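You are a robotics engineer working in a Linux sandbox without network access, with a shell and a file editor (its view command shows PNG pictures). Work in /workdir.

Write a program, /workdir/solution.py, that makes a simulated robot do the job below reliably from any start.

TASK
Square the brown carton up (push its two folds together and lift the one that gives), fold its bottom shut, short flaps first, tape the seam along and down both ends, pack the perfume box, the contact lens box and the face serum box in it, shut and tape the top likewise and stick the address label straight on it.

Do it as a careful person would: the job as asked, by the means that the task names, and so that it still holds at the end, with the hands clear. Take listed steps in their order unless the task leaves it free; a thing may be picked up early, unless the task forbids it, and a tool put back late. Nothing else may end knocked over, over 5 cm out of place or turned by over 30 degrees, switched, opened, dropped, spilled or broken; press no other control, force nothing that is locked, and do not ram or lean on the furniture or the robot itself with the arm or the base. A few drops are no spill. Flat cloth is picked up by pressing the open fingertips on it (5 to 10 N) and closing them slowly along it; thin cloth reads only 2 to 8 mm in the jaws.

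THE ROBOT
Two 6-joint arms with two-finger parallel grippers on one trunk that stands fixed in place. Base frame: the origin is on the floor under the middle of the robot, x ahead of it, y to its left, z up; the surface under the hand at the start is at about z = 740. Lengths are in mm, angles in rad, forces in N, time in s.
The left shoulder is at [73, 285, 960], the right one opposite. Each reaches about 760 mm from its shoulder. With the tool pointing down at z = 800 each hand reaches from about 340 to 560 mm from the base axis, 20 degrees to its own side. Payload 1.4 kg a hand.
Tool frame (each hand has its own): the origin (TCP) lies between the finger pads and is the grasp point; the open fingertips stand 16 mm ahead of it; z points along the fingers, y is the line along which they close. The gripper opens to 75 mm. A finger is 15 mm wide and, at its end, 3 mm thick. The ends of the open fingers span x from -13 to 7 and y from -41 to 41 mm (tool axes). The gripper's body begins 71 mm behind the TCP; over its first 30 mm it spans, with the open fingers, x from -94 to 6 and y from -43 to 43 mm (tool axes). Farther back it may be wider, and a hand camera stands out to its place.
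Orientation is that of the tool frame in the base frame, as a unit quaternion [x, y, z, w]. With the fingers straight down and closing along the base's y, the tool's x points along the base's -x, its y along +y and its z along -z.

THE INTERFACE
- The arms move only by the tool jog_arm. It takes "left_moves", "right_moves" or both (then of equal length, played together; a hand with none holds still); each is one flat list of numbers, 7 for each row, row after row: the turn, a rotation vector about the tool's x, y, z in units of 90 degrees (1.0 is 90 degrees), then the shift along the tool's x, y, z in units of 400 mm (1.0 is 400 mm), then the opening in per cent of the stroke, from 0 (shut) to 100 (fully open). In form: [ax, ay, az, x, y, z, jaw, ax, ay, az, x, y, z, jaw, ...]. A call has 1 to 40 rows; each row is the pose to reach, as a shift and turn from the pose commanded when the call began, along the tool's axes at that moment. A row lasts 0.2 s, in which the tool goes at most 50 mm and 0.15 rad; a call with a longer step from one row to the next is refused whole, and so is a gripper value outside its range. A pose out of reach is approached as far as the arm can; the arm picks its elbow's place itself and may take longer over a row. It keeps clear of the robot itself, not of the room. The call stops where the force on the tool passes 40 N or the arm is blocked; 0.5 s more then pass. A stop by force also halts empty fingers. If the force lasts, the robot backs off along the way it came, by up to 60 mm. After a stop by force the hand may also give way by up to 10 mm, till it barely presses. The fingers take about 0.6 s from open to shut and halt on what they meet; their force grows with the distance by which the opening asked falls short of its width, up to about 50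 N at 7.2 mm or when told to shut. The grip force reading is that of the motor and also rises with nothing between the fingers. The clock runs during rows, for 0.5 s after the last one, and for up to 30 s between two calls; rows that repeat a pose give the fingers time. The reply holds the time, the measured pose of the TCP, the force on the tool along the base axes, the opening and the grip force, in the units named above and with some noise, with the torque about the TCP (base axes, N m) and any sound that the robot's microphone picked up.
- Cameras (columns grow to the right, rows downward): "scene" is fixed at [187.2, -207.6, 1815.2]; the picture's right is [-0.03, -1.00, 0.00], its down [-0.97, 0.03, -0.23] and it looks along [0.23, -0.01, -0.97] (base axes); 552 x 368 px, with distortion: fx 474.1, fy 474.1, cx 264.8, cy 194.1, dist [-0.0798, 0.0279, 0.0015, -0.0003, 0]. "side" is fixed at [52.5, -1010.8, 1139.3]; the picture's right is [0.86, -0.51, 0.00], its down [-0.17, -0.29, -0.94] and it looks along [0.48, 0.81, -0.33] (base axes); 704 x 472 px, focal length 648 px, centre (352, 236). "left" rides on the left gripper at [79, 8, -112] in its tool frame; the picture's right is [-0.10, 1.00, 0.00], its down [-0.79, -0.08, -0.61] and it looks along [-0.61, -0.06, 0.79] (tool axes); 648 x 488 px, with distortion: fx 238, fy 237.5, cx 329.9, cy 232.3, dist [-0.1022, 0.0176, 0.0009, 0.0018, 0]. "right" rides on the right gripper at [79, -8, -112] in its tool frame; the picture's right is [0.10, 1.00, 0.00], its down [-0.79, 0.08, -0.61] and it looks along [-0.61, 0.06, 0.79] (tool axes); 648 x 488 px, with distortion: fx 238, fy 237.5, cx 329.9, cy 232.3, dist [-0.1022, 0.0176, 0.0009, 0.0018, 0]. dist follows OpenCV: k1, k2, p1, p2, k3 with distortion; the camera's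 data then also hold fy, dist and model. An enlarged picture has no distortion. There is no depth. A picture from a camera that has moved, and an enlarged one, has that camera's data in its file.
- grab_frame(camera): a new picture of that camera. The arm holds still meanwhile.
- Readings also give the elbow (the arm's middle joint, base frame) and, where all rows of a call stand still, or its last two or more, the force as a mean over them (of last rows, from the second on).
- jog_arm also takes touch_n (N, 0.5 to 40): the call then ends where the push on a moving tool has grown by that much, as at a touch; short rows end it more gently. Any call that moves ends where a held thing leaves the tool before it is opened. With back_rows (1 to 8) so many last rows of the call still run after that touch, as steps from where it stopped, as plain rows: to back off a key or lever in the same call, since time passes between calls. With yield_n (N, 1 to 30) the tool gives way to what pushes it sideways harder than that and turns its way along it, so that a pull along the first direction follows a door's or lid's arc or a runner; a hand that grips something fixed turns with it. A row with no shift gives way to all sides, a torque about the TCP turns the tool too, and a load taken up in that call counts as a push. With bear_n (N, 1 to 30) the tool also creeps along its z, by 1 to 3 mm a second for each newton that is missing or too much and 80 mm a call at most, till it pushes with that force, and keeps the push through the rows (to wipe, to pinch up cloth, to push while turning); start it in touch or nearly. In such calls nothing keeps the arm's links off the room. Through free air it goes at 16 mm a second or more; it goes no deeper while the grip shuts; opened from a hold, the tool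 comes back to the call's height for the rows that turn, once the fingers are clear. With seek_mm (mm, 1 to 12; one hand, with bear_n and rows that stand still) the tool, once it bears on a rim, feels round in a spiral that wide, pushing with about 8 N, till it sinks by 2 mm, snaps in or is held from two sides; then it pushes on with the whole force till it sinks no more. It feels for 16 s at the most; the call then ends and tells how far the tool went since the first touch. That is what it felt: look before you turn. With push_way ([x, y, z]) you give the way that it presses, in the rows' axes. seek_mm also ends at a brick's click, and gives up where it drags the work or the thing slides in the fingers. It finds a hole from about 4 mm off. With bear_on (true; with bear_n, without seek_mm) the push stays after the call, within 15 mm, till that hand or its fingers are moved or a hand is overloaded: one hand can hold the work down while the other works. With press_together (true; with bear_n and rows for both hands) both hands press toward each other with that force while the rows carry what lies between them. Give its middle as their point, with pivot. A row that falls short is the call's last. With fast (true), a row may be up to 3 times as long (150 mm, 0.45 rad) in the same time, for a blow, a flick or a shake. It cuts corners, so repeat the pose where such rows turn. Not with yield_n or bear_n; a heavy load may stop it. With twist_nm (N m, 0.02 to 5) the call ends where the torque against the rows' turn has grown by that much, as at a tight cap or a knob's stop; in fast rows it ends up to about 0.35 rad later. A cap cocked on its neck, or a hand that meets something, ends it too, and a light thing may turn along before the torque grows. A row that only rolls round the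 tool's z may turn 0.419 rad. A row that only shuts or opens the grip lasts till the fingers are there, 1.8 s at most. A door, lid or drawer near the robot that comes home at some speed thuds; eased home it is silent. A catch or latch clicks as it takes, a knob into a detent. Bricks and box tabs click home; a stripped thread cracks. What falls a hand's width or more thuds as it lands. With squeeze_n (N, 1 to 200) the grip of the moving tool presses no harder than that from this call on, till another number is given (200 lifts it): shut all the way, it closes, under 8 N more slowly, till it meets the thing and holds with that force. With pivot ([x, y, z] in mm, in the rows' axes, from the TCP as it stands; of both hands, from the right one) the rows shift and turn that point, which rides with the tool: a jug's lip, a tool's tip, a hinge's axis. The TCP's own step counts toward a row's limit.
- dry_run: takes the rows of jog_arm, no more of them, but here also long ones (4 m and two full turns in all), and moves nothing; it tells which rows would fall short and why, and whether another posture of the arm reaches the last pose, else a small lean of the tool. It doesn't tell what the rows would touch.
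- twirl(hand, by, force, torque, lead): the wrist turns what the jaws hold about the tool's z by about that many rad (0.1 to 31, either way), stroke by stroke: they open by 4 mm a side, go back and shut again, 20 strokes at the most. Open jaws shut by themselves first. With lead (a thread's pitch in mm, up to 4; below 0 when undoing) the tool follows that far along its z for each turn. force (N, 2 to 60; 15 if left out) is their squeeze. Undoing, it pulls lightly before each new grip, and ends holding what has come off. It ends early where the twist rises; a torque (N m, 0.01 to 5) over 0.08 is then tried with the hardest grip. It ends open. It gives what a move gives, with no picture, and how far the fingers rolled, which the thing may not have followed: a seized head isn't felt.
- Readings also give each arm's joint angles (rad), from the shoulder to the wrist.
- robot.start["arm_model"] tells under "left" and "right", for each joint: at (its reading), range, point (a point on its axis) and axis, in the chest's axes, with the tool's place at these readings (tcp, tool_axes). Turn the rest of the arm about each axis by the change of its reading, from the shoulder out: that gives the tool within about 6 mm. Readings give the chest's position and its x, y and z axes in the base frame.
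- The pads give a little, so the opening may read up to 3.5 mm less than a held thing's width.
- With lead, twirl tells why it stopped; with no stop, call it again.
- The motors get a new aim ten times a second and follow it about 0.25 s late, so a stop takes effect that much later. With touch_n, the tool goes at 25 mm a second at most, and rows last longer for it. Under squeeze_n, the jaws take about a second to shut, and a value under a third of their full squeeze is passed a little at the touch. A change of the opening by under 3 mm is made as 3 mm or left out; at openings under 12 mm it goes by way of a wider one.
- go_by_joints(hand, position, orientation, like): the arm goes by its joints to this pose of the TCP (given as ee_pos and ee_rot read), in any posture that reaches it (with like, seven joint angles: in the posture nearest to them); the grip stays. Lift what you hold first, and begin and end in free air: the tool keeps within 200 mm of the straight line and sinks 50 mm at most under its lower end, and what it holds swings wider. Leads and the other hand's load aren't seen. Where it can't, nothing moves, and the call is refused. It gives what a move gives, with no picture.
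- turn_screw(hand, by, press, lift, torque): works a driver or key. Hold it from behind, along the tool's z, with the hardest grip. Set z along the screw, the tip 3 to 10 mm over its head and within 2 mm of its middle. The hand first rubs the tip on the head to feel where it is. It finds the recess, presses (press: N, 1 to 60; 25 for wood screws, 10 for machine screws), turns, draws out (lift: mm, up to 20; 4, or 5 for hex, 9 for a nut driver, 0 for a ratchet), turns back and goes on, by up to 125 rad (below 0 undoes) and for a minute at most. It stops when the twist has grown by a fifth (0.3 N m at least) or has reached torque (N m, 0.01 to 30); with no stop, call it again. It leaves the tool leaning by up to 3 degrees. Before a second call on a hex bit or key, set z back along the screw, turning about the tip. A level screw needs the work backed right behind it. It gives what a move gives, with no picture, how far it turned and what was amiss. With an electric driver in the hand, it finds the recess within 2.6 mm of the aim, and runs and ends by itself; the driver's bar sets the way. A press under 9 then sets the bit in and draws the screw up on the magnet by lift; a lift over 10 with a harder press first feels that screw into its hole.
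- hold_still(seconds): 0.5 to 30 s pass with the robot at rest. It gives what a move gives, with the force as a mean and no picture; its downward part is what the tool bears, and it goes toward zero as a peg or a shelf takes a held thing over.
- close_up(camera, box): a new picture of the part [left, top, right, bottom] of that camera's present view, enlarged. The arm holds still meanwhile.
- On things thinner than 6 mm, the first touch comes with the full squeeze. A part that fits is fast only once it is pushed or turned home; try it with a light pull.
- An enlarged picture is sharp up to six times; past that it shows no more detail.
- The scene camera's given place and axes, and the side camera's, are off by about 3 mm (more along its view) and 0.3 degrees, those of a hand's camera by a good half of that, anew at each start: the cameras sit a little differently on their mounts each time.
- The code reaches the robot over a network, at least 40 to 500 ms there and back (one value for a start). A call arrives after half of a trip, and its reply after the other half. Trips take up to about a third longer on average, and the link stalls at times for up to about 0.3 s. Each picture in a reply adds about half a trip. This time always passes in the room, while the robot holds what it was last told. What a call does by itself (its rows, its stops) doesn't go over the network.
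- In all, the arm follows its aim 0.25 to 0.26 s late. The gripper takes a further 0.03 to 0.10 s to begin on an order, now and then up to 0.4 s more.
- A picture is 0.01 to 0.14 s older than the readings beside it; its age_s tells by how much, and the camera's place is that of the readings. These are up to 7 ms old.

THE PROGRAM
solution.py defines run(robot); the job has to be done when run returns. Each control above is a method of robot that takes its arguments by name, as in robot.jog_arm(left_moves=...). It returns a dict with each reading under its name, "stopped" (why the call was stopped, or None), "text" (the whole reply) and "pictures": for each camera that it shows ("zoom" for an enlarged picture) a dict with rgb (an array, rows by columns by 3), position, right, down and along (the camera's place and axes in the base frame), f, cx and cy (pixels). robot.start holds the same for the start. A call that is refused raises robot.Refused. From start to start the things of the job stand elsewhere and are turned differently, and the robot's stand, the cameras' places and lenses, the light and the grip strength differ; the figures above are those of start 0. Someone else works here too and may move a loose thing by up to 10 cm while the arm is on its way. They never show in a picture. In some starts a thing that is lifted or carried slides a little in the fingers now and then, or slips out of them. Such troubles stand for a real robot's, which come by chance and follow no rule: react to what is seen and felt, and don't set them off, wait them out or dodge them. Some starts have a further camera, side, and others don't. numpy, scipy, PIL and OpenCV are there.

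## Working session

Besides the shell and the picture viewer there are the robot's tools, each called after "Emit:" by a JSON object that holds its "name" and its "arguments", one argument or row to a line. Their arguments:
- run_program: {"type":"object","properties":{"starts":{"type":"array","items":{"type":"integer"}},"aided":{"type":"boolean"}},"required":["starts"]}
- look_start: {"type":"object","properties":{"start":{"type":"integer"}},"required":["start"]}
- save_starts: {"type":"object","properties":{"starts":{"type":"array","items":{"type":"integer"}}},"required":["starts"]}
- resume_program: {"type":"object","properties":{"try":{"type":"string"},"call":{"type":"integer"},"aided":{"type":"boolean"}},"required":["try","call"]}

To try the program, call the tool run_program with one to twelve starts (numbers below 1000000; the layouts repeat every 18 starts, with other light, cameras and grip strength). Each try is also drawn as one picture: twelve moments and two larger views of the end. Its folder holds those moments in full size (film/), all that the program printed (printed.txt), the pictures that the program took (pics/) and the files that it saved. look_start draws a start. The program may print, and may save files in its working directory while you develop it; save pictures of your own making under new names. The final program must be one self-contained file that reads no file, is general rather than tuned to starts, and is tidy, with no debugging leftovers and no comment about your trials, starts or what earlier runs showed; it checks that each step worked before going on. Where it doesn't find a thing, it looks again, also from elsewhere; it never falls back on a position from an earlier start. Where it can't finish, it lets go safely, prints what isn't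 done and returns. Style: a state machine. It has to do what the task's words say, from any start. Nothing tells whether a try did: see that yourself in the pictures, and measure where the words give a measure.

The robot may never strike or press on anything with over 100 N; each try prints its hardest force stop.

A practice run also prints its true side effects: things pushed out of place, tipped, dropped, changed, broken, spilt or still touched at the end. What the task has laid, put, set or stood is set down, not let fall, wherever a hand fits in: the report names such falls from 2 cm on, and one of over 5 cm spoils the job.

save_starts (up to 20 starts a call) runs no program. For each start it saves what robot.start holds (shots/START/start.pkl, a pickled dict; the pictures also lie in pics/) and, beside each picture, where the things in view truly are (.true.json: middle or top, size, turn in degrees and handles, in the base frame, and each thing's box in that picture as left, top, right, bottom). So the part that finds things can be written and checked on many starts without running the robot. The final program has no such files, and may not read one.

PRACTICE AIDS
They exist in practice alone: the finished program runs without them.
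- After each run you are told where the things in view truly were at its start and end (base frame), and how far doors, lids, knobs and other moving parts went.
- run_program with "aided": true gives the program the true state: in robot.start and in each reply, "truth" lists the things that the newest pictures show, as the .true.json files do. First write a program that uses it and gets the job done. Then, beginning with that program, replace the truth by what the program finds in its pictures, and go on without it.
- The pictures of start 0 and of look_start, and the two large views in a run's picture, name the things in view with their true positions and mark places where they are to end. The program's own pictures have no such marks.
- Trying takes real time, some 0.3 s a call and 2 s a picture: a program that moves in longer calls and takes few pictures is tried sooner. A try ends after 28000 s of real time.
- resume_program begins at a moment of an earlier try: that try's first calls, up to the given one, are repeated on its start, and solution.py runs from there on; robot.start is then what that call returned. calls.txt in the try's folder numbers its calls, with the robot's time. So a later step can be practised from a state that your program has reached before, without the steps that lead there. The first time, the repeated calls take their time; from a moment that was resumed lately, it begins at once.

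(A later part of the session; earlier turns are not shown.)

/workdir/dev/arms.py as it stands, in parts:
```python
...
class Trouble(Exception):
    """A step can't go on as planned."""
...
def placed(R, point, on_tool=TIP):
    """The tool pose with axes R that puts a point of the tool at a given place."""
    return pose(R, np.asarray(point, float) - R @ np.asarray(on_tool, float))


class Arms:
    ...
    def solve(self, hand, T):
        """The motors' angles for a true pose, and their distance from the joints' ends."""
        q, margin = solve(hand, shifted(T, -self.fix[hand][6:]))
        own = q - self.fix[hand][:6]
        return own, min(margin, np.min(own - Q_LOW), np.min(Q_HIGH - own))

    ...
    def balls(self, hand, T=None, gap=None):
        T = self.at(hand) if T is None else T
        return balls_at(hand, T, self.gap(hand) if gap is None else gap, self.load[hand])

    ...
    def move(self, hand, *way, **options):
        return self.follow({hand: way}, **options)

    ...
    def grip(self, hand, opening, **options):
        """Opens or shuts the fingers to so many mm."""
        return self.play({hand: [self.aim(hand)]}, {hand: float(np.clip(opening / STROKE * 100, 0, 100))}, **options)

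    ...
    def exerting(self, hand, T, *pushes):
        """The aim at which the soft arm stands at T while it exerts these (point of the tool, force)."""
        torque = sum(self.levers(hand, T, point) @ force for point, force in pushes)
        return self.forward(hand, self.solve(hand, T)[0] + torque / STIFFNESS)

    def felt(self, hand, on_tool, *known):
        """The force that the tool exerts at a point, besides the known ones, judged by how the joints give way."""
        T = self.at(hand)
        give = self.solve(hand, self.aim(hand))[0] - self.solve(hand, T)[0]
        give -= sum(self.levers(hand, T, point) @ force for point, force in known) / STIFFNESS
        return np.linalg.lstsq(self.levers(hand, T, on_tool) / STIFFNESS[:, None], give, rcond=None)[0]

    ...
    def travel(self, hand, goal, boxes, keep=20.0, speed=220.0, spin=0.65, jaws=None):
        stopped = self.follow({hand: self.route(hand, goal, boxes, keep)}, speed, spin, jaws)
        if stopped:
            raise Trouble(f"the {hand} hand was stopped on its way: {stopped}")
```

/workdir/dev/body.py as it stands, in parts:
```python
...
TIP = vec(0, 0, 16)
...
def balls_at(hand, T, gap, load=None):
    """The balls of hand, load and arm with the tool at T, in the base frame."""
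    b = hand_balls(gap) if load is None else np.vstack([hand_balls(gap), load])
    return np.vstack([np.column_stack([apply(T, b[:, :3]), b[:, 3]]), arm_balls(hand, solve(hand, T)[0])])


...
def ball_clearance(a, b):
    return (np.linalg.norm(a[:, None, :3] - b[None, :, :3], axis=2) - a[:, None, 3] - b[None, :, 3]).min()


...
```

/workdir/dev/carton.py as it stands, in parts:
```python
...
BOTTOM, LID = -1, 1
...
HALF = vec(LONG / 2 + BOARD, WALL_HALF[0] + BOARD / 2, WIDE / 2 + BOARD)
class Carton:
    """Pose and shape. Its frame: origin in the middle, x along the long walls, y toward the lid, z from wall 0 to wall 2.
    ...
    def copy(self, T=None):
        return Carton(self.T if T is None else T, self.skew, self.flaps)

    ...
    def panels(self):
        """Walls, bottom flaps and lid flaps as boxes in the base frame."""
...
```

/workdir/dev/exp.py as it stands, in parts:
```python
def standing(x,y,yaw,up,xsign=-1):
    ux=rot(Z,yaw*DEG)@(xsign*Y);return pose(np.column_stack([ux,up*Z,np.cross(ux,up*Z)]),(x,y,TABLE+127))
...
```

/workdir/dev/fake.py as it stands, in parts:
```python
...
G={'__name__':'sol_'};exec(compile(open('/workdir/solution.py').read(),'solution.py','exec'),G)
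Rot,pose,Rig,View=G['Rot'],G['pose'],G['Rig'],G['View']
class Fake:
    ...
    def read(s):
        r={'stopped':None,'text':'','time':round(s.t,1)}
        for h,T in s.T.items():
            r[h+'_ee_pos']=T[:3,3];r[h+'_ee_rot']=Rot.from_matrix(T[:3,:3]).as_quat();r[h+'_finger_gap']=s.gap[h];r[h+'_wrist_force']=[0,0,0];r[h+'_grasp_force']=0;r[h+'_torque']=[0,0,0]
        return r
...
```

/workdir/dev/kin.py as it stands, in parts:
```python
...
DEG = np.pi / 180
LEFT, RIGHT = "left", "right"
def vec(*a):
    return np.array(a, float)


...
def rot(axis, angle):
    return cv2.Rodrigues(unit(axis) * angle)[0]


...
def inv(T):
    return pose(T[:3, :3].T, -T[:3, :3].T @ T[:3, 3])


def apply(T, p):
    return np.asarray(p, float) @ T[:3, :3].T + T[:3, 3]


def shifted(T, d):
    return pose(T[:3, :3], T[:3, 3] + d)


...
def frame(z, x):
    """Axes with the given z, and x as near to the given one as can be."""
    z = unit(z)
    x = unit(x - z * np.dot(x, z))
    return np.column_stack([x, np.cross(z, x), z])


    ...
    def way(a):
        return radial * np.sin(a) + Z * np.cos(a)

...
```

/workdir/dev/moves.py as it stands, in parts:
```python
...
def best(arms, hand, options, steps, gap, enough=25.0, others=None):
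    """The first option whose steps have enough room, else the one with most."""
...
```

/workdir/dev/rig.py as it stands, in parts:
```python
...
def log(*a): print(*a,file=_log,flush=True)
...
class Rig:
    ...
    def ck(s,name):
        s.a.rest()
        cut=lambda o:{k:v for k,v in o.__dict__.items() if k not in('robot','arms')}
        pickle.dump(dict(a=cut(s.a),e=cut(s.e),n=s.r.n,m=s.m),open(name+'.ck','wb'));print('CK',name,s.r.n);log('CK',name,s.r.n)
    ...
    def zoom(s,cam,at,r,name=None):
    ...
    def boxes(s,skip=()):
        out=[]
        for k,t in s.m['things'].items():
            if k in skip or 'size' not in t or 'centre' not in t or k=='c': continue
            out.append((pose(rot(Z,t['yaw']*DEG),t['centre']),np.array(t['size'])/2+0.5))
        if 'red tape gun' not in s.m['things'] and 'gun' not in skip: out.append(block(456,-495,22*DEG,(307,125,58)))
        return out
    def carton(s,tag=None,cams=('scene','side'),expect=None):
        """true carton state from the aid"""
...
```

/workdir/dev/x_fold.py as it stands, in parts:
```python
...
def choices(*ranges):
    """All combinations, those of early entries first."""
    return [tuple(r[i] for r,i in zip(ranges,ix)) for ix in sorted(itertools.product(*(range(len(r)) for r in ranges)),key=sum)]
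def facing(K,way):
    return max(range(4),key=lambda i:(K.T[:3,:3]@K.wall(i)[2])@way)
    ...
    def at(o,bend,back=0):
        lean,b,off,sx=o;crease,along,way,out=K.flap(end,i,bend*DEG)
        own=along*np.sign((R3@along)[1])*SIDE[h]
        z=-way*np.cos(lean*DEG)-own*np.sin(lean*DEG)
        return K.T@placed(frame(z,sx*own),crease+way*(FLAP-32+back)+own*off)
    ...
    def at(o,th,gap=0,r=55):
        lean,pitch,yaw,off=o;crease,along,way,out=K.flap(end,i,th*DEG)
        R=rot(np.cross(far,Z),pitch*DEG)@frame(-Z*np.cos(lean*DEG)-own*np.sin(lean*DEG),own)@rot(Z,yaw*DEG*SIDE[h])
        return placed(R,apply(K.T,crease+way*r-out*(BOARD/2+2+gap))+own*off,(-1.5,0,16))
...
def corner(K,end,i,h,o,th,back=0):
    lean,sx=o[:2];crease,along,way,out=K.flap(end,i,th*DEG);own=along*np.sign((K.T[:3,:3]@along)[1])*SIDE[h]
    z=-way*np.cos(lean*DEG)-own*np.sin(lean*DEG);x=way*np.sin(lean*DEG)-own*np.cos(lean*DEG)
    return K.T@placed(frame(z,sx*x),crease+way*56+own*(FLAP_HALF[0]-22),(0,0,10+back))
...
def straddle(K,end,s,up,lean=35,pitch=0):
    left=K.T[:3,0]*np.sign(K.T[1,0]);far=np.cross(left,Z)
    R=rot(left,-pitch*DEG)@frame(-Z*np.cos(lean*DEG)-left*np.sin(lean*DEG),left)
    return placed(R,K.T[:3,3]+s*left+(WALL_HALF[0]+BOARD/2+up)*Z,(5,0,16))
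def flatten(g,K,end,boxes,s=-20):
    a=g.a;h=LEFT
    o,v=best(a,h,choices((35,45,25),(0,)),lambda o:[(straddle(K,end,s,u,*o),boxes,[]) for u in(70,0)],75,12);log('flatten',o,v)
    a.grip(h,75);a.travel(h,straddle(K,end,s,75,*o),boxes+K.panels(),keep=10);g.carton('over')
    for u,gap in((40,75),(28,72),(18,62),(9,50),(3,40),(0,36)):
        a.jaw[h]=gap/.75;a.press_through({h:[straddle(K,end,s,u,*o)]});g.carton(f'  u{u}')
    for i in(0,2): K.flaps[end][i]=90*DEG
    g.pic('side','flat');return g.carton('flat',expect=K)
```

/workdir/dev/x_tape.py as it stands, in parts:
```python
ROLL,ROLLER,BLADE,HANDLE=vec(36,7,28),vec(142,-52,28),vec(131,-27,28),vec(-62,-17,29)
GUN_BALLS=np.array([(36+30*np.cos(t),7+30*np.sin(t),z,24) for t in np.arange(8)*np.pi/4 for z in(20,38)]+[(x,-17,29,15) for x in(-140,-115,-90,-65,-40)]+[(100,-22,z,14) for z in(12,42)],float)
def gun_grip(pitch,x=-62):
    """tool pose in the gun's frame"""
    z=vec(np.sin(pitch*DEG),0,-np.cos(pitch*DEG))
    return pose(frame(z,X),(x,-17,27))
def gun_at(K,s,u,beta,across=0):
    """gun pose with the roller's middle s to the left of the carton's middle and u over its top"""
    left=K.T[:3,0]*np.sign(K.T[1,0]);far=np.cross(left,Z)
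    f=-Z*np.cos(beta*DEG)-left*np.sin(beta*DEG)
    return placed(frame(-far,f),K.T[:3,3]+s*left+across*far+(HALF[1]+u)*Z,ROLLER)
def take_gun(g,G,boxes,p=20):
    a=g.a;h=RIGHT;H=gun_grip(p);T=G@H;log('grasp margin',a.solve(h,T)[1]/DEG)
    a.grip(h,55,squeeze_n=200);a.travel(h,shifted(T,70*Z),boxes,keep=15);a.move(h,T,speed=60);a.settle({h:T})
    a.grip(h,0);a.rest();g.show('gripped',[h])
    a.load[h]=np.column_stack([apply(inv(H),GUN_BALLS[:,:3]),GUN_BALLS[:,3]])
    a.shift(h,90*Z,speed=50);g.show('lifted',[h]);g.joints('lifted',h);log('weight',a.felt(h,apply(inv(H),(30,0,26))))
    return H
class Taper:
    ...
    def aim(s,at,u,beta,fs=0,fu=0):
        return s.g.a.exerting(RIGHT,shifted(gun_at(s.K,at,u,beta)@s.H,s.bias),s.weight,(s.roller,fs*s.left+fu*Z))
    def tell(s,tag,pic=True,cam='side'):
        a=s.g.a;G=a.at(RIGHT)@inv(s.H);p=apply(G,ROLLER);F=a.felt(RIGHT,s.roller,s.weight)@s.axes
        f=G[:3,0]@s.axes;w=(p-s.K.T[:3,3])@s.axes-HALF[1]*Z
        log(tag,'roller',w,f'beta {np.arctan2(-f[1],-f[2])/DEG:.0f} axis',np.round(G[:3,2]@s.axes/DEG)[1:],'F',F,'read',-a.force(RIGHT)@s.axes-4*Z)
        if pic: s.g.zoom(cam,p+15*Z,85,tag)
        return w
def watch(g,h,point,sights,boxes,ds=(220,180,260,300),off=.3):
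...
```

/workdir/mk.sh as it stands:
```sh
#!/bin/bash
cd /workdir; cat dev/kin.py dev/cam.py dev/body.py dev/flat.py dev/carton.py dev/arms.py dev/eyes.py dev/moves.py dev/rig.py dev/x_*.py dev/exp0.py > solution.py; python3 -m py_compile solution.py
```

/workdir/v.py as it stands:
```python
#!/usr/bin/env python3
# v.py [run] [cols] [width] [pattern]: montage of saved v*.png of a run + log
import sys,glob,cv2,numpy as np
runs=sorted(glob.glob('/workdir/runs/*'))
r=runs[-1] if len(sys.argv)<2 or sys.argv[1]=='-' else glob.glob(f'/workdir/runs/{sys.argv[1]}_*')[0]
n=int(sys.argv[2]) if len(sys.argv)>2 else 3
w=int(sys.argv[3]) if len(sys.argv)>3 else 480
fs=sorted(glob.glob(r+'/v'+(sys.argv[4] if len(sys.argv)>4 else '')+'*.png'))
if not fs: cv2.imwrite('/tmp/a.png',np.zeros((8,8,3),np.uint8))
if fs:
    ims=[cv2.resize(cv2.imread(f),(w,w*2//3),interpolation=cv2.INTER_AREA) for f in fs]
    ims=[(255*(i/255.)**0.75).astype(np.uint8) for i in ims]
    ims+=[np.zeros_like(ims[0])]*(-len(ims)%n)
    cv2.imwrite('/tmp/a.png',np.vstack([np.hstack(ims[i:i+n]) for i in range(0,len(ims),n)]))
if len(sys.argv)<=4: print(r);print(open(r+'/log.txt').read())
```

Emit:
{"name": "resume_program", "arguments": {
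  "try": "041_start8",
  "call": 349,
  "aided": true
}}

```text
start 8: the program ran to its end; ended at 540 s after 107 calls; force stops 0; side effects: lp carton left is still touched; lp gun is still touched; picture: runs/044_start8/film.png
truly, at the start (base frame, mm): brown carton middle [340.0, -108.0, 742.0], turned -79.0 degrees; perfume box middle [357.0, 194.0, 758.0], turned 119.0 degrees; brown carton inside top [296.0, -117.0, 818.0], turned -79.0 degrees; contact lens box middle [272.0, 184.0, 753.0], turned 95.0 degrees; face serum box middle [526.0, 264.0, 757.0], turned -100.0 degrees; address label middle [535.0, 101.0, 815.0], turned -118.0 degrees; brown carton left wall middle [334.0, -79.0, 748.0], turned to 2.0 degrees (shut 90.0, open 0.0); brown carton left bottom flap middle [251.0, -96.0, 748.0], turned to 0.0 degrees (shut 90.0, open 0.0); brown carton front bottom flap middle [253.0, -126.0, 742.0], turned to 0.0 degrees (shut 90.0, open 0.0); brown carton left top flap middle [417.0, -62.0, 748.0], turned to 0.0 degrees (shut 90.0, open 0.0); brown carton back wall middle [370.0, -255.0, 751.0], turned to 178.0 degrees (shut 90.0, open 0.0); brown carton front top flap middle [427.0, -91.0, 742.0], turned to 0.0 degrees (shut 90.0, open 0.0); brown carton back bottom flap middle [283.0, -273.0, 751.0], turned to 0.0 degrees (shut 90.0, open 0.0); brown carton right wall middle [376.0, -285.0, 744.0], turned to 2.0 degrees (shut 90.0, open 0.0); brown carton right bottom flap middle [293.0, -302.0, 744.0], turned to -0.0 degrees (shut 90.0, open 0.0); brown carton back top flap middle [457.0, -238.0, 751.0], turned to 0.0 degrees (shut 90.0, open 0.0)
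truly, at the end (base frame, mm): brown carton middle [322.0, -18.0, 866.0], turned -89.0 degrees; perfume box middle [357.0, 194.0, 758.0], turned 119.0 degrees; brown carton inside top [399.0, -17.0, 911.0], turned -89.0 degrees; contact lens box middle [272.0, 184.0, 753.0], turned 95.0 degrees; face serum box middle [526.0, 264.0, 757.0], turned -100.0 degrees; address label middle [535.0, 101.0, 815.0], turned -118.0 degrees; brown carton left wall middle [398.0, 86.0, 866.0], turned to 87.4 degrees (shut 90.0, open 0.0); brown carton left bottom flap middle [397.0, 48.0, 914.0], turned to 89.1 degrees (shut 90.0, open 0.0); red tape gun middle [398.0, -135.0, 1009.0], turned -80.0 degrees; brown carton left top flap middle [398.0, 86.0, 782.0], turned to -0.0 degrees (shut 90.0, open 0.0); brown carton front bottom flap middle [358.0, -18.0, 931.0], turned to 68.2 degrees (shut 90.0, open 0.0); brown carton back bottom flap middle [452.0, -23.0, 947.0], turned to 37.9 degrees (shut 90.0, open 0.0); brown carton right bottom flap middle [402.0, -89.0, 914.0], turned to 88.5 degrees (shut 90.0, open 0.0); brown carton back wall middle [476.0, -23.0, 866.0], turned to 92.6 degrees (shut 90.0, open 0.0); brown carton front top flap middle [322.0, -18.0, 778.0], turned to 0.2 degrees (shut 90.0, open 0.0); brown carton back top flap middle [475.0, -23.0, 778.0], turned to 2.1 degrees (shut 90.0, open 0.0)
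truly, parts that move: brown carton left wall turns from 90 (shut) to 0 (open) degrees: 2 at the start, 2 to 89 on the way, 87.4 at the end; brown carton left bottom flap turns from 90 (shut) to 0 (open) degrees: 0 at the start, 0 to 90 on the way, 89.1 at the end; brown carton front bottom flap turns from 90 (shut) to 0 (open) degrees: 0 at the start, 0 to 90.3 on the way, 68.2 at the end; brown carton left top flap turns from 90 (shut) to 0 (open) degrees: 0 at the start, 0 to 0 on the way, -0 at the end; brown carton back wall turns from 90 (shut) to 0 (open) degrees: 178 at the start, 91 to 178 on the way, 92.6 at the end; brown carton front top flap turns from 90 (shut) to 0 (open) degrees: 0 at the start, -0.2 to 0.5 on the way, 0.2 at the end; brown carton back bottom flap turns from 90 (shut) to 0 (open) degrees: 0 at the start, 0 to 90.3 on the way, 37.9 at the end; brown carton right wall turns from 90 (shut) to 0 (open) degrees: 2 at the start, 2 to 89 on the way, 87.4 at the end
CK j 373
CK k 414
CK l 428
```

```bash
cd /workdir && ./v.py - 4 480 | cut -c1-150
```

```text
/workdir/runs/044_start8
start t=0 at [ 360.  -125.5  866.5] x [   6 -100    0] y [   0    0 -100] skew 88 B [45 88 44 88] L [0 0 1 0] e1 rt
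air t=437.6 at [ 421.4 -187.9  872.8] x [ 18 -98   0] y [  -9   -1 -100] skew 89 B [40 88 44 87] L [0 0 1 0] e1 
moved t=441.6 at [ 424.8 -188.8  866.5] x [ 18 -98   0] y [   0    0 -100] skew 89 B [44 88 44 88] L [0 0 1 0] e1 rt
grasp margin 4.28591348902346
gripped t=453.0 r tip [ 409.8 -534.4  751.9] dp [ 0.  -2.5  0.1] dr [-0.3  0.1 -0.3] F [ 1.3 -1.2  2.1] gap 21.8
lifted t=455.6 r tip [ 401.2 -533.5  834. ] dp [-7.9 -1.5 -7.7] dr [-0.5  2.8 -0.2] F [ 1.3  0.  -6.2] gap 21.8
lifted r dq [-0.1  0.7 -0.1  1.1  2.3 -0.1] tau [ 27 229 130   3  59   4]
weight [1.2 0.3 1.5]
gun t=460.6 at [ 424.8 -188.8  866.6] x [ 18 -98   0] y [   0    0 -100] skew 89 B [44 88 44 88] L [0 0 1 0] e1 rt
CK j 373
flatten (45, 0) 12
over t=466.2 at [ 424.8 -188.8  866.5] x [ 18 -98   0] y [   0    0 -100] skew 89 B [44 88 44 88] L [0 0 1 0] e1 rt
  u40 t=468.1 at [ 424.9 -189.   866.4] x [ 18 -98   0] y [   0    0 -100] skew 89 B [45 88 47 88] L [0 0 1 0] e1 rt bt
  u28 t=469.6 at [ 424.9 -189.1  866.6] x [ 18 -98   0] y [   0    0 -100] skew 89 B [54 88 54 88] L [0 0 1 0] e1 rt bt
  u18 t=471.0 at [ 425.  -188.9  866.3] x [ 18 -98   0] y [   0    0 -100] skew 89 B [66 89 65 89] L [0 0 1 0] e1 rt bt
  u9 t=472.4 at [ 425.  -188.9  866.4] x [ 18 -98   0] y [   0    0 -100] skew 89 B [73 89 73 89] L [0 0 1 0] e1 rt bt
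  u3 t=473.7 at [ 425.  -188.8  866.5] x [ 18 -98   0] y [   0    0 -100] skew 89 B [84 90 85 89] L [0 0 1 0] e1 rt bt
  u0 t=474.9 at [ 425.  -188.8  866.4] x [ 18 -98   0] y [   0    0 -100] skew 89 B [89 90 89 90] L [0 0 1 0] e1 rt bt
flat t=474.9 at [ 425.  -188.8  866.4] x [ 18 -98   0] y [   0    0 -100] skew 89 B [89 90 89 90] L [0 0 1 0] e1 rt bt
left tip [-1.3 58.9  1.1]
near roller [  -0.6 -141.1  -37.7] beta -45 axis [-1. -0.] F [ 1.6  0.6 -0.3] read [-3.8  8.5  0.6]
press roller [   2.1 -121.4  -50.7] beta -43 axis [-1. -1.] F [ 1.1  3.1 -0.5] read [-2.2  7.6  0.6]
up roller [   4.7 -114.1    8.3] beta -25 axis [-1. -2.] F [ 1.   1.6 -2.3] read [1.9 0.7 2.8]
corner roller [  -1.  -119.9    0.2] beta -13 axis [1. 1.] F [ 2.   1.5 -3. ] read [-1.   3.5 -1.3]
   TEXT[405] heard: rip
top roller [  -4.9 -117.   -11.5] beta -5 axis [2. 2.] F [ 1.   3.8 -2.7] read [-3.4  8.1 -3.1]
   t=490.3 at [ 425.3 -187.6  866.7] x [ 18 -98   0] y [   0    0 -100] skew 89 B [90 90 90 90] L [0 0 1 0] e1 rt bt
s-40 roller [ -12.3 -106.6  -16.2] beta 6 axis [4. 3.] F [ 0.9  6.6 -3.4] read [-2.5  9.3 -2.6]
   t=493.0 at [ 423.  -184.6  866.4] x [ 16 -99   0] y [   0    0 -100] skew 89 B [90 90 90 90] L [0 0 1 0] e1 rt bt
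left tip [-1.9 63.1 -0.6]
   TEXT[411] heard: rip
s5 roller [-43.  -88.7 -22.9] beta 16 axis [7. 7.] F [ 4.5  7.7 -7. ] read [ 3.1 12.   3.9]
   t=496.0 at [ 416.8 -178.1  866.3] x [   8 -100    0] y [   0    0 -100] skew 89 B [90 90 90 90] L [0 0 1 0] e1 rt bt
left tip [-3.1 67.7 -1. ]
CK k 414
left off t=499.6 at [411.1 -70.2 866.4] x [   5 -100    0] y [   0    0 -100] skew 87 B [53 89 53 89] L [0 0 1 0] e1 bt lt
   TEXT[420] heard: rip
s100 roller [-14.3  75.3   9.9] beta 46 axis [2. 2.] F [ 6.2  1.4 -3.1] read [4.4 9.8 0. ]
   t=512.6 at [409.   -1.3 876.1] x [  6 -99  10] y [  0 -10 -99] skew 87 B [53 89 51 89] L [0 0 1 0] e1 bt lt
corner roller [-18.1  81.8  20.6] beta 62 axis [5. 0.] F [ 2.7  2.1 -1.3] read [ 4.2  8.7 -0.6]
   t=516.0 at [405.    3.9 879.8] x [  3 -99  15] y [  0 -15 -99] skew 87 B [53 89 49 89] L [0 0 1 0] e1 rt bt
CK l 428
u-25 roller [-30.2  60.6  19.1] beta 68 axis [7. 1.] F [ 2.3  3.3 -4.4] read [ 2.3  4.6 -7. ]
   t=524.1 at [397.9 -20.7 879.1] x [  0 -99  14] y [  0 -14 -99] skew 89 B [57 88 46 88] L [0 0 1 0] e0 rt
u-55 roller [-33.8  55.1  -7.1] beta 69 axis [8. 1.] F [ 2.7  4.3 -4. ] read [ 2.1  5.8 -6.4]
   t=526.9 at [396.5 -21.5 866.8] x [  -1 -100    0] y [   0    0 -100] skew 89 B [64 88 45 89] L [0 0 1 0] e1 rt
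b40 roller [-24.6  47.  -16.7] beta 54 axis [ 7. -0.] F [ 3.7  0.6 -8. ] read [-1.1 -2.7 -7.8]
   t=529.7 at [399.1 -23.  866.5] x [   1 -100    0] y [   0    0 -100] skew 88 B [58 88 42 88] L [0 0 3 0] e1 rt
   TEXT[441] heard: snap
b30 roller [-19.9  43.8 -26.2] beta 43 axis [ 7. -0.] F [ 3.5  1.4 -8.2] read [-0.6 -2.2 -6.1]
   t=532.2 at [399.6 -23.2 866.5] x [   2 -100    0] y [   0    0 -100] skew 88 B [60 88 40 89] L [0 0 3 0] e1 rt
b20 roller [-16.8  42.4 -39. ] beta 33 axis [7. 0.] F [ 3.5  2.5 -8. ] read [-2.  -0.4 -7.5]
   t=534.5 at [400.2 -23.  866.4] x [   2 -100    0] y [   0    0 -100] skew 88 B [63 88 38 89] L [0 0 3 0] e1 rt
b10 roller [-13.6  45.6 -52.5] beta 23 axis [7. 1.] F [ 4.2  3.3 -7.7] read [ 1.7  3.1 -4.7]
   t=536.9 at [401.  -22.9 866.5] x [   3 -100    0] y [   0    0 -100] skew 88 B [64 88 37 89] L [0 0 3 0] e1 rt
away roller [-17.8  46.8 -57.9] beta 26 axis [9. 0.] F [ 4.   4.4 -8.3] read [ 3.5 12.4 -4.6]
   t=539.3 at [399.2 -20.6 866.4] x [   1 -100    0] y [   0    0 -100] skew 87 B [68 88 38 89] L [0 0 2 0] e1 rt
```

View /tmp/a.png

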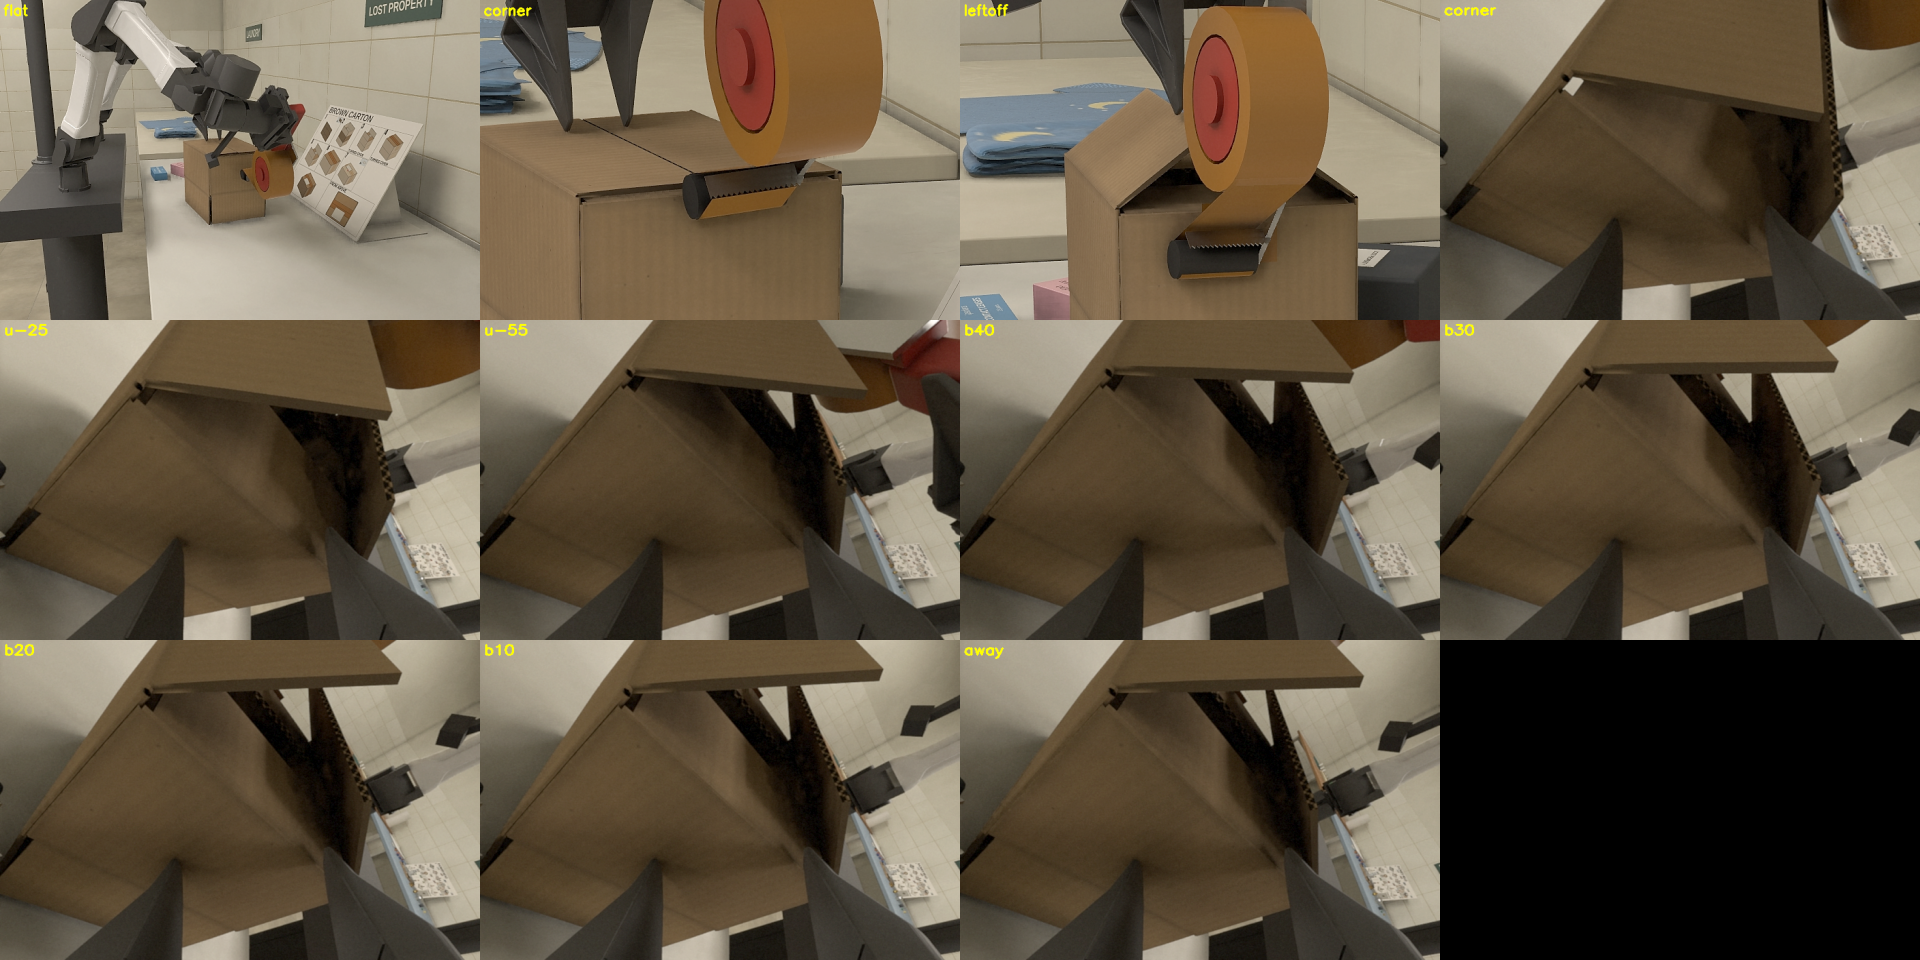

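```bash
cd /workdir
cat > /tmp/k.py <<'EOF'
for f in('off','x_tape','x_flip','x_fold'): exec(open(f'/workdir/dev/{f}.py').read())
def m(h,Ts): return min(solve(h,T)[1] for T in Ts)/DEG
def pin(K,s,across,lean,way):
    left=K.T[:3,0]*np.sign(K.T[1,0]);far=np.cross(left,Z);d=left*np.cos(way*DEG)+far*np.sin(way*DEG)
    return placed(frame(-Z*np.cos(lean*DEG)-d*np.sin(lean*DEG),d),K.T[:3,3]+s*left+across*far+HALF[1]*Z,(5,0,16))
path=((-140,-45,-35),(-110,15,-15),(0,12,0),(100,5,35),(125,10,48),(120,-55,52),(125,-55,15))
for z in(867,792):
 print('z',z,'tape(p15,p25) strad pin/clear')
 for yaw in(35,50,65,80):
  for y in(-110,-170,-230):
   row=[]
   for x in(330,380,430):
    K=Carton(standing(x,y,yaw,-1));K.T[2,3]=z;r=[]
    for p in(15,25): r.append(m(RIGHT,[gun_at(K,s,u,b)@gun_grip(p) for s,u,b in path]))
    r.append(max(m(LEFT,[straddle(K,BOTTOM,60,u,l) for u in(70,-15)]) for l in(25,35,45,55)))
    H=gun_grip(20);load=np.column_stack([apply(inv(H),GUN_BALLS[:,:3]),GUN_BALLS[:,3]])
    B=np.vstack([balls_at(RIGHT,gun_at(K,s,u,b)@H,22,load) for s,u,b in path[2:]+((50,12,20),)])
    o=[(solve(LEFT,T)[1]/DEG,ball_clearance(balls_at(LEFT,T,0),B)) for T in(pin(K,s,52,l,w) for s in(0,40) for l in(25,40) for w in(45,70,90))]
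    r+=max(o,key=min)
    row.append(' '.join(f'{v:3.0f}' for v in r))
   print(f'{yaw:3} {y}',' | '.join(row))
EOF
python3 /tmp/k.py
```

```text
z 867 tape(p15,p25) strad pin/clear
 35 -110  17  16  49  17 -11 |  24  20  57   3 -11 |  26  26  58 -28 -23
 35 -170  15  15  59  14 -11 |  18  21  56  -0 -17 |  20   7  61  -4 -21
 35 -230  12   5  61 -10 -17 |  14 -18  55  -1 -21 |  16 -31  45 -31 -21
 50 -110  16  20  52  38 -11 |  17 -18  58  29 -11 |  10 -37  58  17 -11
 50 -170  12 -18  55  38 -11 |  13 -34  60  25 -11 | -25 -53  59   2 -17
 50 -230 -20 -38  54  24 -11 | -32 -55  49  -4 -17 | -46 -73  41   3 -21
 65 -110   9 -36  50  54 -11 | -30 -58  54  48 -11 | -52 -81  59  40 -11
 65 -170 -32 -51  49  53 -11 | -50 -73  54  45 -11 | -71 -97  50  28 -11
 65 -230 -55 -67  38  41 -11 | -75 -89  34  26 -11 | -96 -114  27  -3 -11
 80 -110 -53 -73  39  60 -11 | -78 -99  43  60 -11 | -105 -127  47  55 -11
 80 -170 -70 -82  36  63 -11 | -95 -108  35  56 -11 | -122 -137  30  43 -11
 80 -230 -83 -91  -5  50 -11 | -109 -118 -17  38 -11 | -137 -147 -21  22 -11
z 792 tape(p15,p25) strad pin/clear
 35 -110  17  16  53  33 -11 |  24  20  60  21 -11 |  26  26  58 -18 -15
 35 -170  15  15  58  31 -11 |  17  21  62   7 -11 |  20  22  59  21 -21
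 35 -230   9  15  58   8 -11 |  10  18  65  21 -21 |  15 -20  58 -20 -21
 50 -110  14  20  56  51 -11 |  16  19  58  44 -11 |  19 -25  58  34 -11
 50 -170   8  17  59  53 -11 |   9 -22  64  39 -11 |  -1 -41  60  16 -11
 50 -230   4 -26  62  38 -11 | -21 -42  61  18 -11 | -36 -61  54 -21 -17
 65 -110   6 -24  52  58 -11 | -20 -46  57  56 -11 | -41 -69  64  54 -11
 65 -170 -21 -39  57  62 -11 | -40 -61  55  56 -11 | -60 -85  58  41 -11
 65 -230 -45 -55  48  53 -11 | -64 -77  48  39 -11 | -85 -102  42  20 -11
 80 -110 -42 -61  49  50 -11 | -67 -87  52  60 -11 | -94 -115  53  64 -11
 80 -170 -59 -70  40  63 -11 | -84 -96  42  66 -11 | -112 -125  45  54 -11
 80 -230 -73 -80  24  60 -11 | -99 -107  22  50 -11 | -127 -136  15  36 -11
```

```bash
cd /workdir && cat > /tmp/k.py <<'EOF'
for f in('off','x_tape','x_flip','x_fold'): exec(open(f'/workdir/dev/{f}.py').read())
def m(h,Ts): return min(solve(h,T)[1] for T in Ts)/DEG
def pin(K,s,across,lean,way,spin):
    left=K.T[:3,0]*np.sign(K.T[1,0]);far=np.cross(left,Z);d=left*np.cos(way*DEG)+far*np.sin(way*DEG)
    return placed(frame(-Z*np.cos(lean*DEG)-d*np.sin(lean*DEG),d)@rot(Z,spin*DEG),K.T[:3,3]+s*left+across*far+HALF[1]*Z,(-1.5,0,16))
path=((-140,-45,-25),(-110,15,-15),(0,12,0),(50,12,10),(100,5,30),(125,10,46),(120,-55,50),(125,-55,15))
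for z in(867,792):
 print('z',z,'tape pin/clear option')
 for yaw in(15,30,40,50,60):
  for y in(-120,-180):
   row=[]
   for x in(340,400):
    K=Carton(standing(x,y,yaw,-1));K.T[2,3]=z;r=[]
    H=gun_grip(17);r.append(m(RIGHT,[gun_at(K,s,u,b)@H for s,u,b in path]))
    load=np.column_stack([apply(inv(H),GUN_BALLS[:,:3]),GUN_BALLS[:,3]])
    B=np.vstack([balls_at(RIGHT,gun_at(K,s,u,b)@H,22,load) for s,u,b in path[2:]])
    top=(-99,)
    for o in choices((0,40,-40,75),(58,),(25,35,45),(45,70,90,110),(0,45,-45,90,-90)):
        T=pin(K,*o);mm=solve(LEFT,T)[1]/DEG
        if mm*2>top[0]:
            c=ball_clearance(balls_at(LEFT,T,0),B)
            if min(c,mm*2)>top[0]: top=(min(c,mm*2),mm,c,o)
    row.append(f'{r[0]:3.0f} {top[1]:3.0f}/{top[2]:3.0f} {top[3]}'.ljust(38))
   print(f'{yaw:3} {y}',' | '.join(row))
EOF
python3 /tmp/k.py
```

```text
z 867 tape pin/clear option
 15 -120  12  11/-25 (75, 58, 45, 45, -90)      |  17  -1/-40 (75, 58, 45, 45, 0)       
 15 -180  13   2/-25 (75, 58, 45, 45, -45)      |  19 -10/-39 (75, 58, 45, 45, 45)      
 30 -120  17  41/ 15 (75, 58, 45, 45, -90)      |  25  28/  7 (75, 58, 45, 45, -90)     
 30 -180  17  42/ 31 (75, 58, 45, 45, -45)      |  25  18/ 16 (75, 58, 45, 45, -45)     
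 40 -120  21  46/ 36 (0, 58, 45, 45, -45)       |  26  46/ 31 (75, 58, 45, 45, -45)     
 40 -180  18  31/ 36 (0, 58, 45, 45, -45)       |  21  26/ 33 (40, 58, 45, 45, -45)     
 50 -120  20  29/ 50 (0, 58, 45, 70, -90)       |  22  20/ 43 (40, 58, 45, 70, -90)     
 50 -180  16  35/ 43 (40, 58, 45, 70, -90)      |  14  24/ 36 (0, 58, 45, 45, -45)      
 60 -120  17  47/ 50 (0, 58, 45, 70, -90)       | -18  24/ 50 (0, 58, 45, 70, -90)      
 60 -180   3  37/ 50 (0, 58, 45, 70, -90)       | -33  32/ 43 (40, 58, 45, 70, -90)     
z 792 tape pin/clear option
 15 -120  12  34/ -3 (75, 58, 45, 45, 0)        |  17 -11/-36 (40, 58, 35, 45, 45)      
 15 -180  13  35/-16 (75, 58, 45, 45, 0)        |  19 -10/-34 (75, 58, 45, 45, 45)      
 30 -120  17  46/ 33 (40, 58, 45, 45, -45)      |  25  41/ 15 (75, 58, 45, 45, -90)     
 30 -180  17  42/ 33 (40, 58, 45, 45, -45)      |  22  32/ 20 (75, 58, 45, 45, -45)     
 40 -120  21  31/ 43 (40, 58, 45, 70, -90)      |  25  34/ 33 (0, 58, 45, 45, -45)      
 40 -180  13  20/ 43 (40, 58, 45, 70, -90)      |  16  37/ 33 (40, 58, 45, 45, -45)     
 50 -120  15  40/ 50 (0, 58, 45, 70, -90)       |  19  31/ 43 (40, 58, 45, 70, -90)     
 50 -180  10  24/ 50 (0, 58, 45, 70, -90)       |   8  36/ 36 (0, 58, 45, 45, -45)      
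 60 -120  11  48/ 50 (0, 58, 45, 70, -90)       |   7  35/ 50 (0, 58, 45, 70, -90)      
 60 -180   2  46/ 50 (0, 58, 45, 70, -90)       | -21  41/ 43 (40, 58, 45, 70, -90)     
```

```bash
cd /workdir && cat >> dev/x_tape.py <<'EOF'
def pin(K,s,across,lean,way,spin,up=0):
    left=K.T[:3,0]*np.sign(K.T[1,0]);far=np.cross(left,Z);d=left*np.cos(way*DEG)+far*np.sin(way*DEG)
    return placed(frame(-Z*np.cos(lean*DEG)-d*np.sin(lean*DEG),d)@rot(Z,spin*DEG),K.T[:3,3]+s*left+across*far+(HALF[1]+up)*Z,(3,0,16))
def lead(t,tag,way,speed=30,free=(0,)):
    """roller along (s,u,beta,fs,fu); afterwards the miss along the free axes goes into the bias"""
    t.g.a.move(RIGHT,*[t.aim(*w) for w in way],speed=speed);w=t.tell(tag,0);miss=vec(0,*way[-1][:2])-w
    for k in free: t.bias+=0.7*miss[k]*t.axes[:,k]
    return w
def reach(t,tag,w,ok):
    for _ in range(4):
        if ok(lead(t,tag,[w],30,(0,1,2))): return
    raise Trouble(tag)
def lay(g,K,boxes):
    a=g.a;t=Taper(g,K);W=HALF[0]+12
    lead(t,'near',[(-W-18,-45,-30)],60,(0,1,2));lead(t,'near',[(-W-12,-45,-30)],60,(0,1,2))
    lead(t,'press',[(-W,-45,-30,5)],30);lead(t,'up',[(-W,-8,-22,4,1.5)],30);g.carton('  ')
    reach(t,'over',(-W,20,-15,0,2),lambda w:w[2]>15)
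    reach(t,'in',(-98,18,-12,1.5,1),lambda w:w[1]>-106 and w[2]>11)
    lead(t,'down',[(-98,12,-10,1.5,-8)],30);g.zoom('side',K.T[:3,3]-100*t.left+50*Z,80,'down')
    for s in(-65,-30,0): lead(t,f's{s}',[(s,12,s/10,1.5,-10)],35,(0,1))
    g.carton('  ');a.move(LEFT,straddle(K,BOTTOM,75,45),speed=60);K2=g.carton('left off');g.zoom('side',K.T[:3,3]+50*Z,110,'mid')
    o=(20,58,45,55,-55);a.grip(LEFT,0);a.travel(LEFT,pin(K,*o,30),boxes+K.panels(),keep=10);a.move(LEFT,pin(K,*o,2),speed=50)
    a.move(LEFT,a.exerting(LEFT,pin(K,*o),(TIP,-15*Z)),speed=40);log('pin',(apply(a.at(LEFT),TIP)-K.T[:3,3])@t.axes-HALF[1]*Z,a.felt(LEFT,TIP)@t.axes);g.carton('  ')
    for s,b in((45,10),(95,30)): lead(t,f's{s}',[(s,12,b,1.5,-7)],35,(0,1))
    lead(t,'ease',[(100,14,36,1.5,0)],35,(0,1))
    reach(t,'out',(W+8,13,45,2,0),lambda w:w[1]>W+2)
    reach(t,'below',(W+6,-10,50,.5,-2),lambda w:w[2]<-2)
    lead(t,'press',[(W,-10,50,-4,-1.5)],30);g.carton('  ')
    lead(t,'tail',[(W,-52,50,-4,-1.5)],30,(0,2));g.carton('  ');g.zoom('scene',K.T[:3,3]+50*Z,150,'laid')
    g.m['bias']=t.bias;g.m['K0']=K
    return t
def cut(t,u=-52):
    g=t.g;K=t.K
    for b in(42,34,26,18,10):
        R=gun_at(K,0,0,b)[:3,:3];d=R@(BLADE-ROLLER)@t.axes
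        lead(t,f'b{b}',[(HALF[0]+max(12,-d[1]),u,b,-4,-1.5)],40)
        if 'snap' in g.a.reading['text']: break
    g.carton('  ')
EOF
cat > dev/exp0.py <<'EOF'
def run(robot):
    g=Rig(robot,('041','h'));a=g.a;K=g.carton('start');g.m['things'].pop('red tape gun',0);boxes=g.boxes(('gun',))
    h=LEFT;i=facing(K,-X);o=(68,-1);b=K.flaps[BOTTOM][i]/DEG;N=K.copy(standing(385,-150,40,-1));N.T[2,3]=K.T[2,3]
    A,B=corner(K,BOTTOM,i,h,o,b),corner(N,BOTTOM,i,h,o,b)
    a.move(h,A,speed=60);a.grip(h,0,squeeze_n=35);a.move(h,shifted(A,12*Z),shifted(B,12*Z),speed=60);a.move(h,B,speed=30)
    a.grip(h,22,squeeze_n=200);a.move(h,corner(N,BOTTOM,i,h,o,b,45),speed=60);K=g.carton('moved',expect=N)
    G=pose(rot(Z,22*DEG),(456,-495,740))
    H=take_gun(g,G,boxes+K.panels(),17);g.m['H']=H;t=Taper(g,K)
    a.travel(RIGHT,t.aim(-160,-45,-30),boxes+K.panels(),keep=20)
    K=flatten(g,K,BOTTOM,boxes,s=60);g.ck('j')
    t=lay(g,K,boxes);g.ck('k');cut(t)
    lead(t,'away',[(HALF[0]+45,-50,15)]);lead(t,'up',[(HALF[0]+45,60,15)],60);K=g.carton('free')
    a.travel(RIGHT,t.aim(-220,80,-20),boxes+K.panels(),keep=20);a.move(LEFT,pin(K,20,58,45,55,-55,40),speed=50);K=g.carton('released')
    p=K.T[:3,3]+t.left*108+25*Z
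    watch(g,LEFT,p,[t.axes@vec(0,-1,-.5),t.axes@vec(-.4,-1,-.6)],boxes+K.panels(),(260,300,220));g.zoom(LEFT,p,110,'tail');g.zoom('scene',K.T[:3,3]+50*Z,130,'end');g.zoom('side',K.T[:3,3]+20*Z,130,'end');g.ck('m')
EOF
sed -i "s/;g.carton(f'  u{u}')//; s/g.pic('side','flat');//" dev/x_fold.py
./mk.sh && python3 dev/fake.py | cut -c1-60 | tail -22
```

```text
grasp margin 4.83051926622947
lifted r dq [ 0. -0.  0. -0.  0.  0.] tau [0 0 0 0 0 0]
weight [-0. -0.  0.]
flatten (35, 0) 12
near roller [   4.4 -135.7  -26.1] beta -29 axis [-2. -2.] F
near roller [   1.5 -132.1  -39.5] beta -29 axis [-2. -2.] F
press roller [-11.7 -57.3 -15.2] beta -41 axis [-5. -2.] F [
up roller [  0.8 -61.7  16.9] beta -31 axis [-5. -3.] F [ 0.
over roller [  14.6 -122.7   29.9] beta -13 axis [-2. -4.] F
in roller [  1.5 -80.4  17.7] beta -13 axis [-3. -3.] F [-0.
down roller [ -16.2 -103.2  -27. ] beta -12 axis [-0.  2.] F
s-65 roller [-14.5 -64.2 -37.3] beta -9 axis [-0.  4.] F [-0
s-30 roller [-10.7 -24.1 -40.8] beta -7 axis [-1.  5.] F [-0
s0 roller [ -8.8   4.5 -44.5] beta -4 axis [-1.  6.] F [-0.2

cpu 0.3 sim 61Traceback (most recent call last):
  File "/workdir/dev/fake.py", line 33, in <module>
    try: G['run'](F)
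         ~~~~~~~~^^^
  File "solution.py", line 1165, in run
    t=lay(g,K,boxes);g.ck('k');cut(t)
  File "solution.py", line 1138, in lay
    o=(20,58,45,55,-55);a.grip(LEFT,0);a.travel(LEFT,pin(K,*o,30),boxes+K.panels(),keep=10);a.move(LEFT,pin(K,*o,2),speed=50)
                                       ~~~~~~~~^^^^^^^^^^^^^^^^^^^^^^^^^^^^^^^^^^^^^^^^^^^^
  File "solution.py", line 679, in travel
    stopped = self.follow({hand: self.route(hand, goal, boxes, keep)}, speed, spin, jaws)
                                 ~~~~~~~~~~^^^^^^^^^^^^^^^^^^^^^^^^^
  File "solution.py", line 636, in route
    raise Trouble(f"the {hand} hand can't reach that far")
sol_.Trouble: the left hand can't reach that far
```

```bash
cd /workdir && python3 - <<'EOF'
s=open('/workdir/dev/fake.py').read()
s=s.replace("Rot,pose,Rig","G['STIFFNESS']*=1e3\nRot,pose,Rig")
open('/workdir/dev/fake.py','w').write(s)
s=open('/workdir/dev/x_tape.py').read()
s=s.replace("o=(20,58,45,55,-55);a.grip","""sweep=np.vstack([a.balls(RIGHT,gun_at(K,s,u,b)@t.H) for s,u,b in((0,12,0),(50,12,10),(100,5,30),(125,10,46),(120,-55,50),(125,-55,15))])
    o,v=best(a,LEFT,choices((20,0,40),(58,),(45,38),(45,60,75),(-45,-70,-90)),lambda o:[(pin(K,*o,u),[],[]) for u in(30,-12)],0,25,sweep);log('pin',o,v);g.m['pin']=o
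    a.grip""")
open('/workdir/dev/x_tape.py','w').write(s)
s=open('/workdir/dev/exp0.py').read()
s=s.replace("pin(K,20,58,45,55,-55,40)","pin(K,*g.m['pin'],30)")
open('/workdir/dev/exp0.py','w').write(s)
EOF
./mk.sh && python3 dev/fake.py | cut -c1-60 | tail -22
```

```text
down roller [ -0. -98.  12.] beta -10 axis [-0.  0.] F [-0.4
s-65 roller [ -0.  -65.   11.9] beta -7 axis [-0.  0.] F [-0
s-30 roller [ -0.  -30.   11.9] beta -3 axis [-0.  0.] F [-0
s0 roller [-0.   0.  11.9] beta -0 axis [-0.  0.] F [-0.1  0
pin (20, 58, 45, 45, -45) 21.972292025109475
pin [58.5 17.5  1.4] [0. 0. 0.]
s45 roller [ 0. 45. 12.] beta 10 axis [-0.  0.] F [-0.1  0.3
s95 roller [ 0. 95. 12.] beta 30 axis [-0.  0.] F [ 0.1 -0.2
ease roller [  0. 100.  14.] beta 36 axis [-0. -0.] F [ 0.3 
out roller [  0.  128.6  13. ] beta 45 axis [-0. -0.] F [ 0.
below roller [ -0.  126.6 -10. ] beta 50 axis [ 0. -0.] F [ 
press roller [ -0.  120.5 -10. ] beta 50 axis [0. 0.] F [ 1.
tail roller [ -0.  120.5 -52. ] beta 50 axis [0. 0.] F [ 1. 
b42 roller [ -0.  120.5 -52. ] beta 42 axis [0. 0.] F [ 0.6 
b34 roller [  0.  123.1 -52. ] beta 34 axis [0. 0.] F [ 0.2 
b26 roller [  0.  126.2 -52. ] beta 26 axis [0. 0.] F [-0. -
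b18 roller [  0.  128.9 -52. ] beta 18 axis [ 0. -0.] F [-0.
b10 roller [  0.  131.2 -52. ] beta 10 axis [ 0. -0.] F [ 0.
away roller [  0.  153.6 -50. ] beta 15 axis [ 0. -0.] F [ 0
up roller [  0.  153.6  60. ] beta 15 axis [ 0. -0.] F [ 0. 

cpu 0.4 sim 94Traceback (most recent call last):
  File "/workdir/dev/fake.py", line 34, in <module>
    try: G['run'](F)
         ~~~~~~~~^^^
  File "solution.py", line 1169, in run
    a.travel(RIGHT,t.aim(-220,80,-20),boxes+K.panels(),keep=20);a.move(LEFT,pin(K,*g.m['pin'],30),speed=50);K=g.carton('released')
    ~~~~~~~~^^^^^^^^^^^^^^^^^^^^^^^^^^^^^^^^^^^^^^^^^^^^^^^^^^^
  File "solution.py", line 679, in travel
    stopped = self.follow({hand: self.route(hand, goal, boxes, keep)}, speed, spin, jaws)
                                 ~~~~~~~~~~^^^^^^^^^^^^^^^^^^^^^^^^^
  File "solution.py", line 636, in route
    raise Trouble(f"the {hand} hand can't reach that far")
sol_.Trouble: the right hand can't reach that far
```

```bash
cd /workdir && sed -i "s/t.aim(-220,80,-20)/t.aim(-100,60,-10)/" dev/exp0.py && ./mk.sh && python3 dev/fake.py | cut -c1-60 | tail -3
```

```text
up roller [  0.  153.6  60. ] beta 15 axis [ 0. -0.] F [ 0. 

cpu 0.6 sim 105
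```

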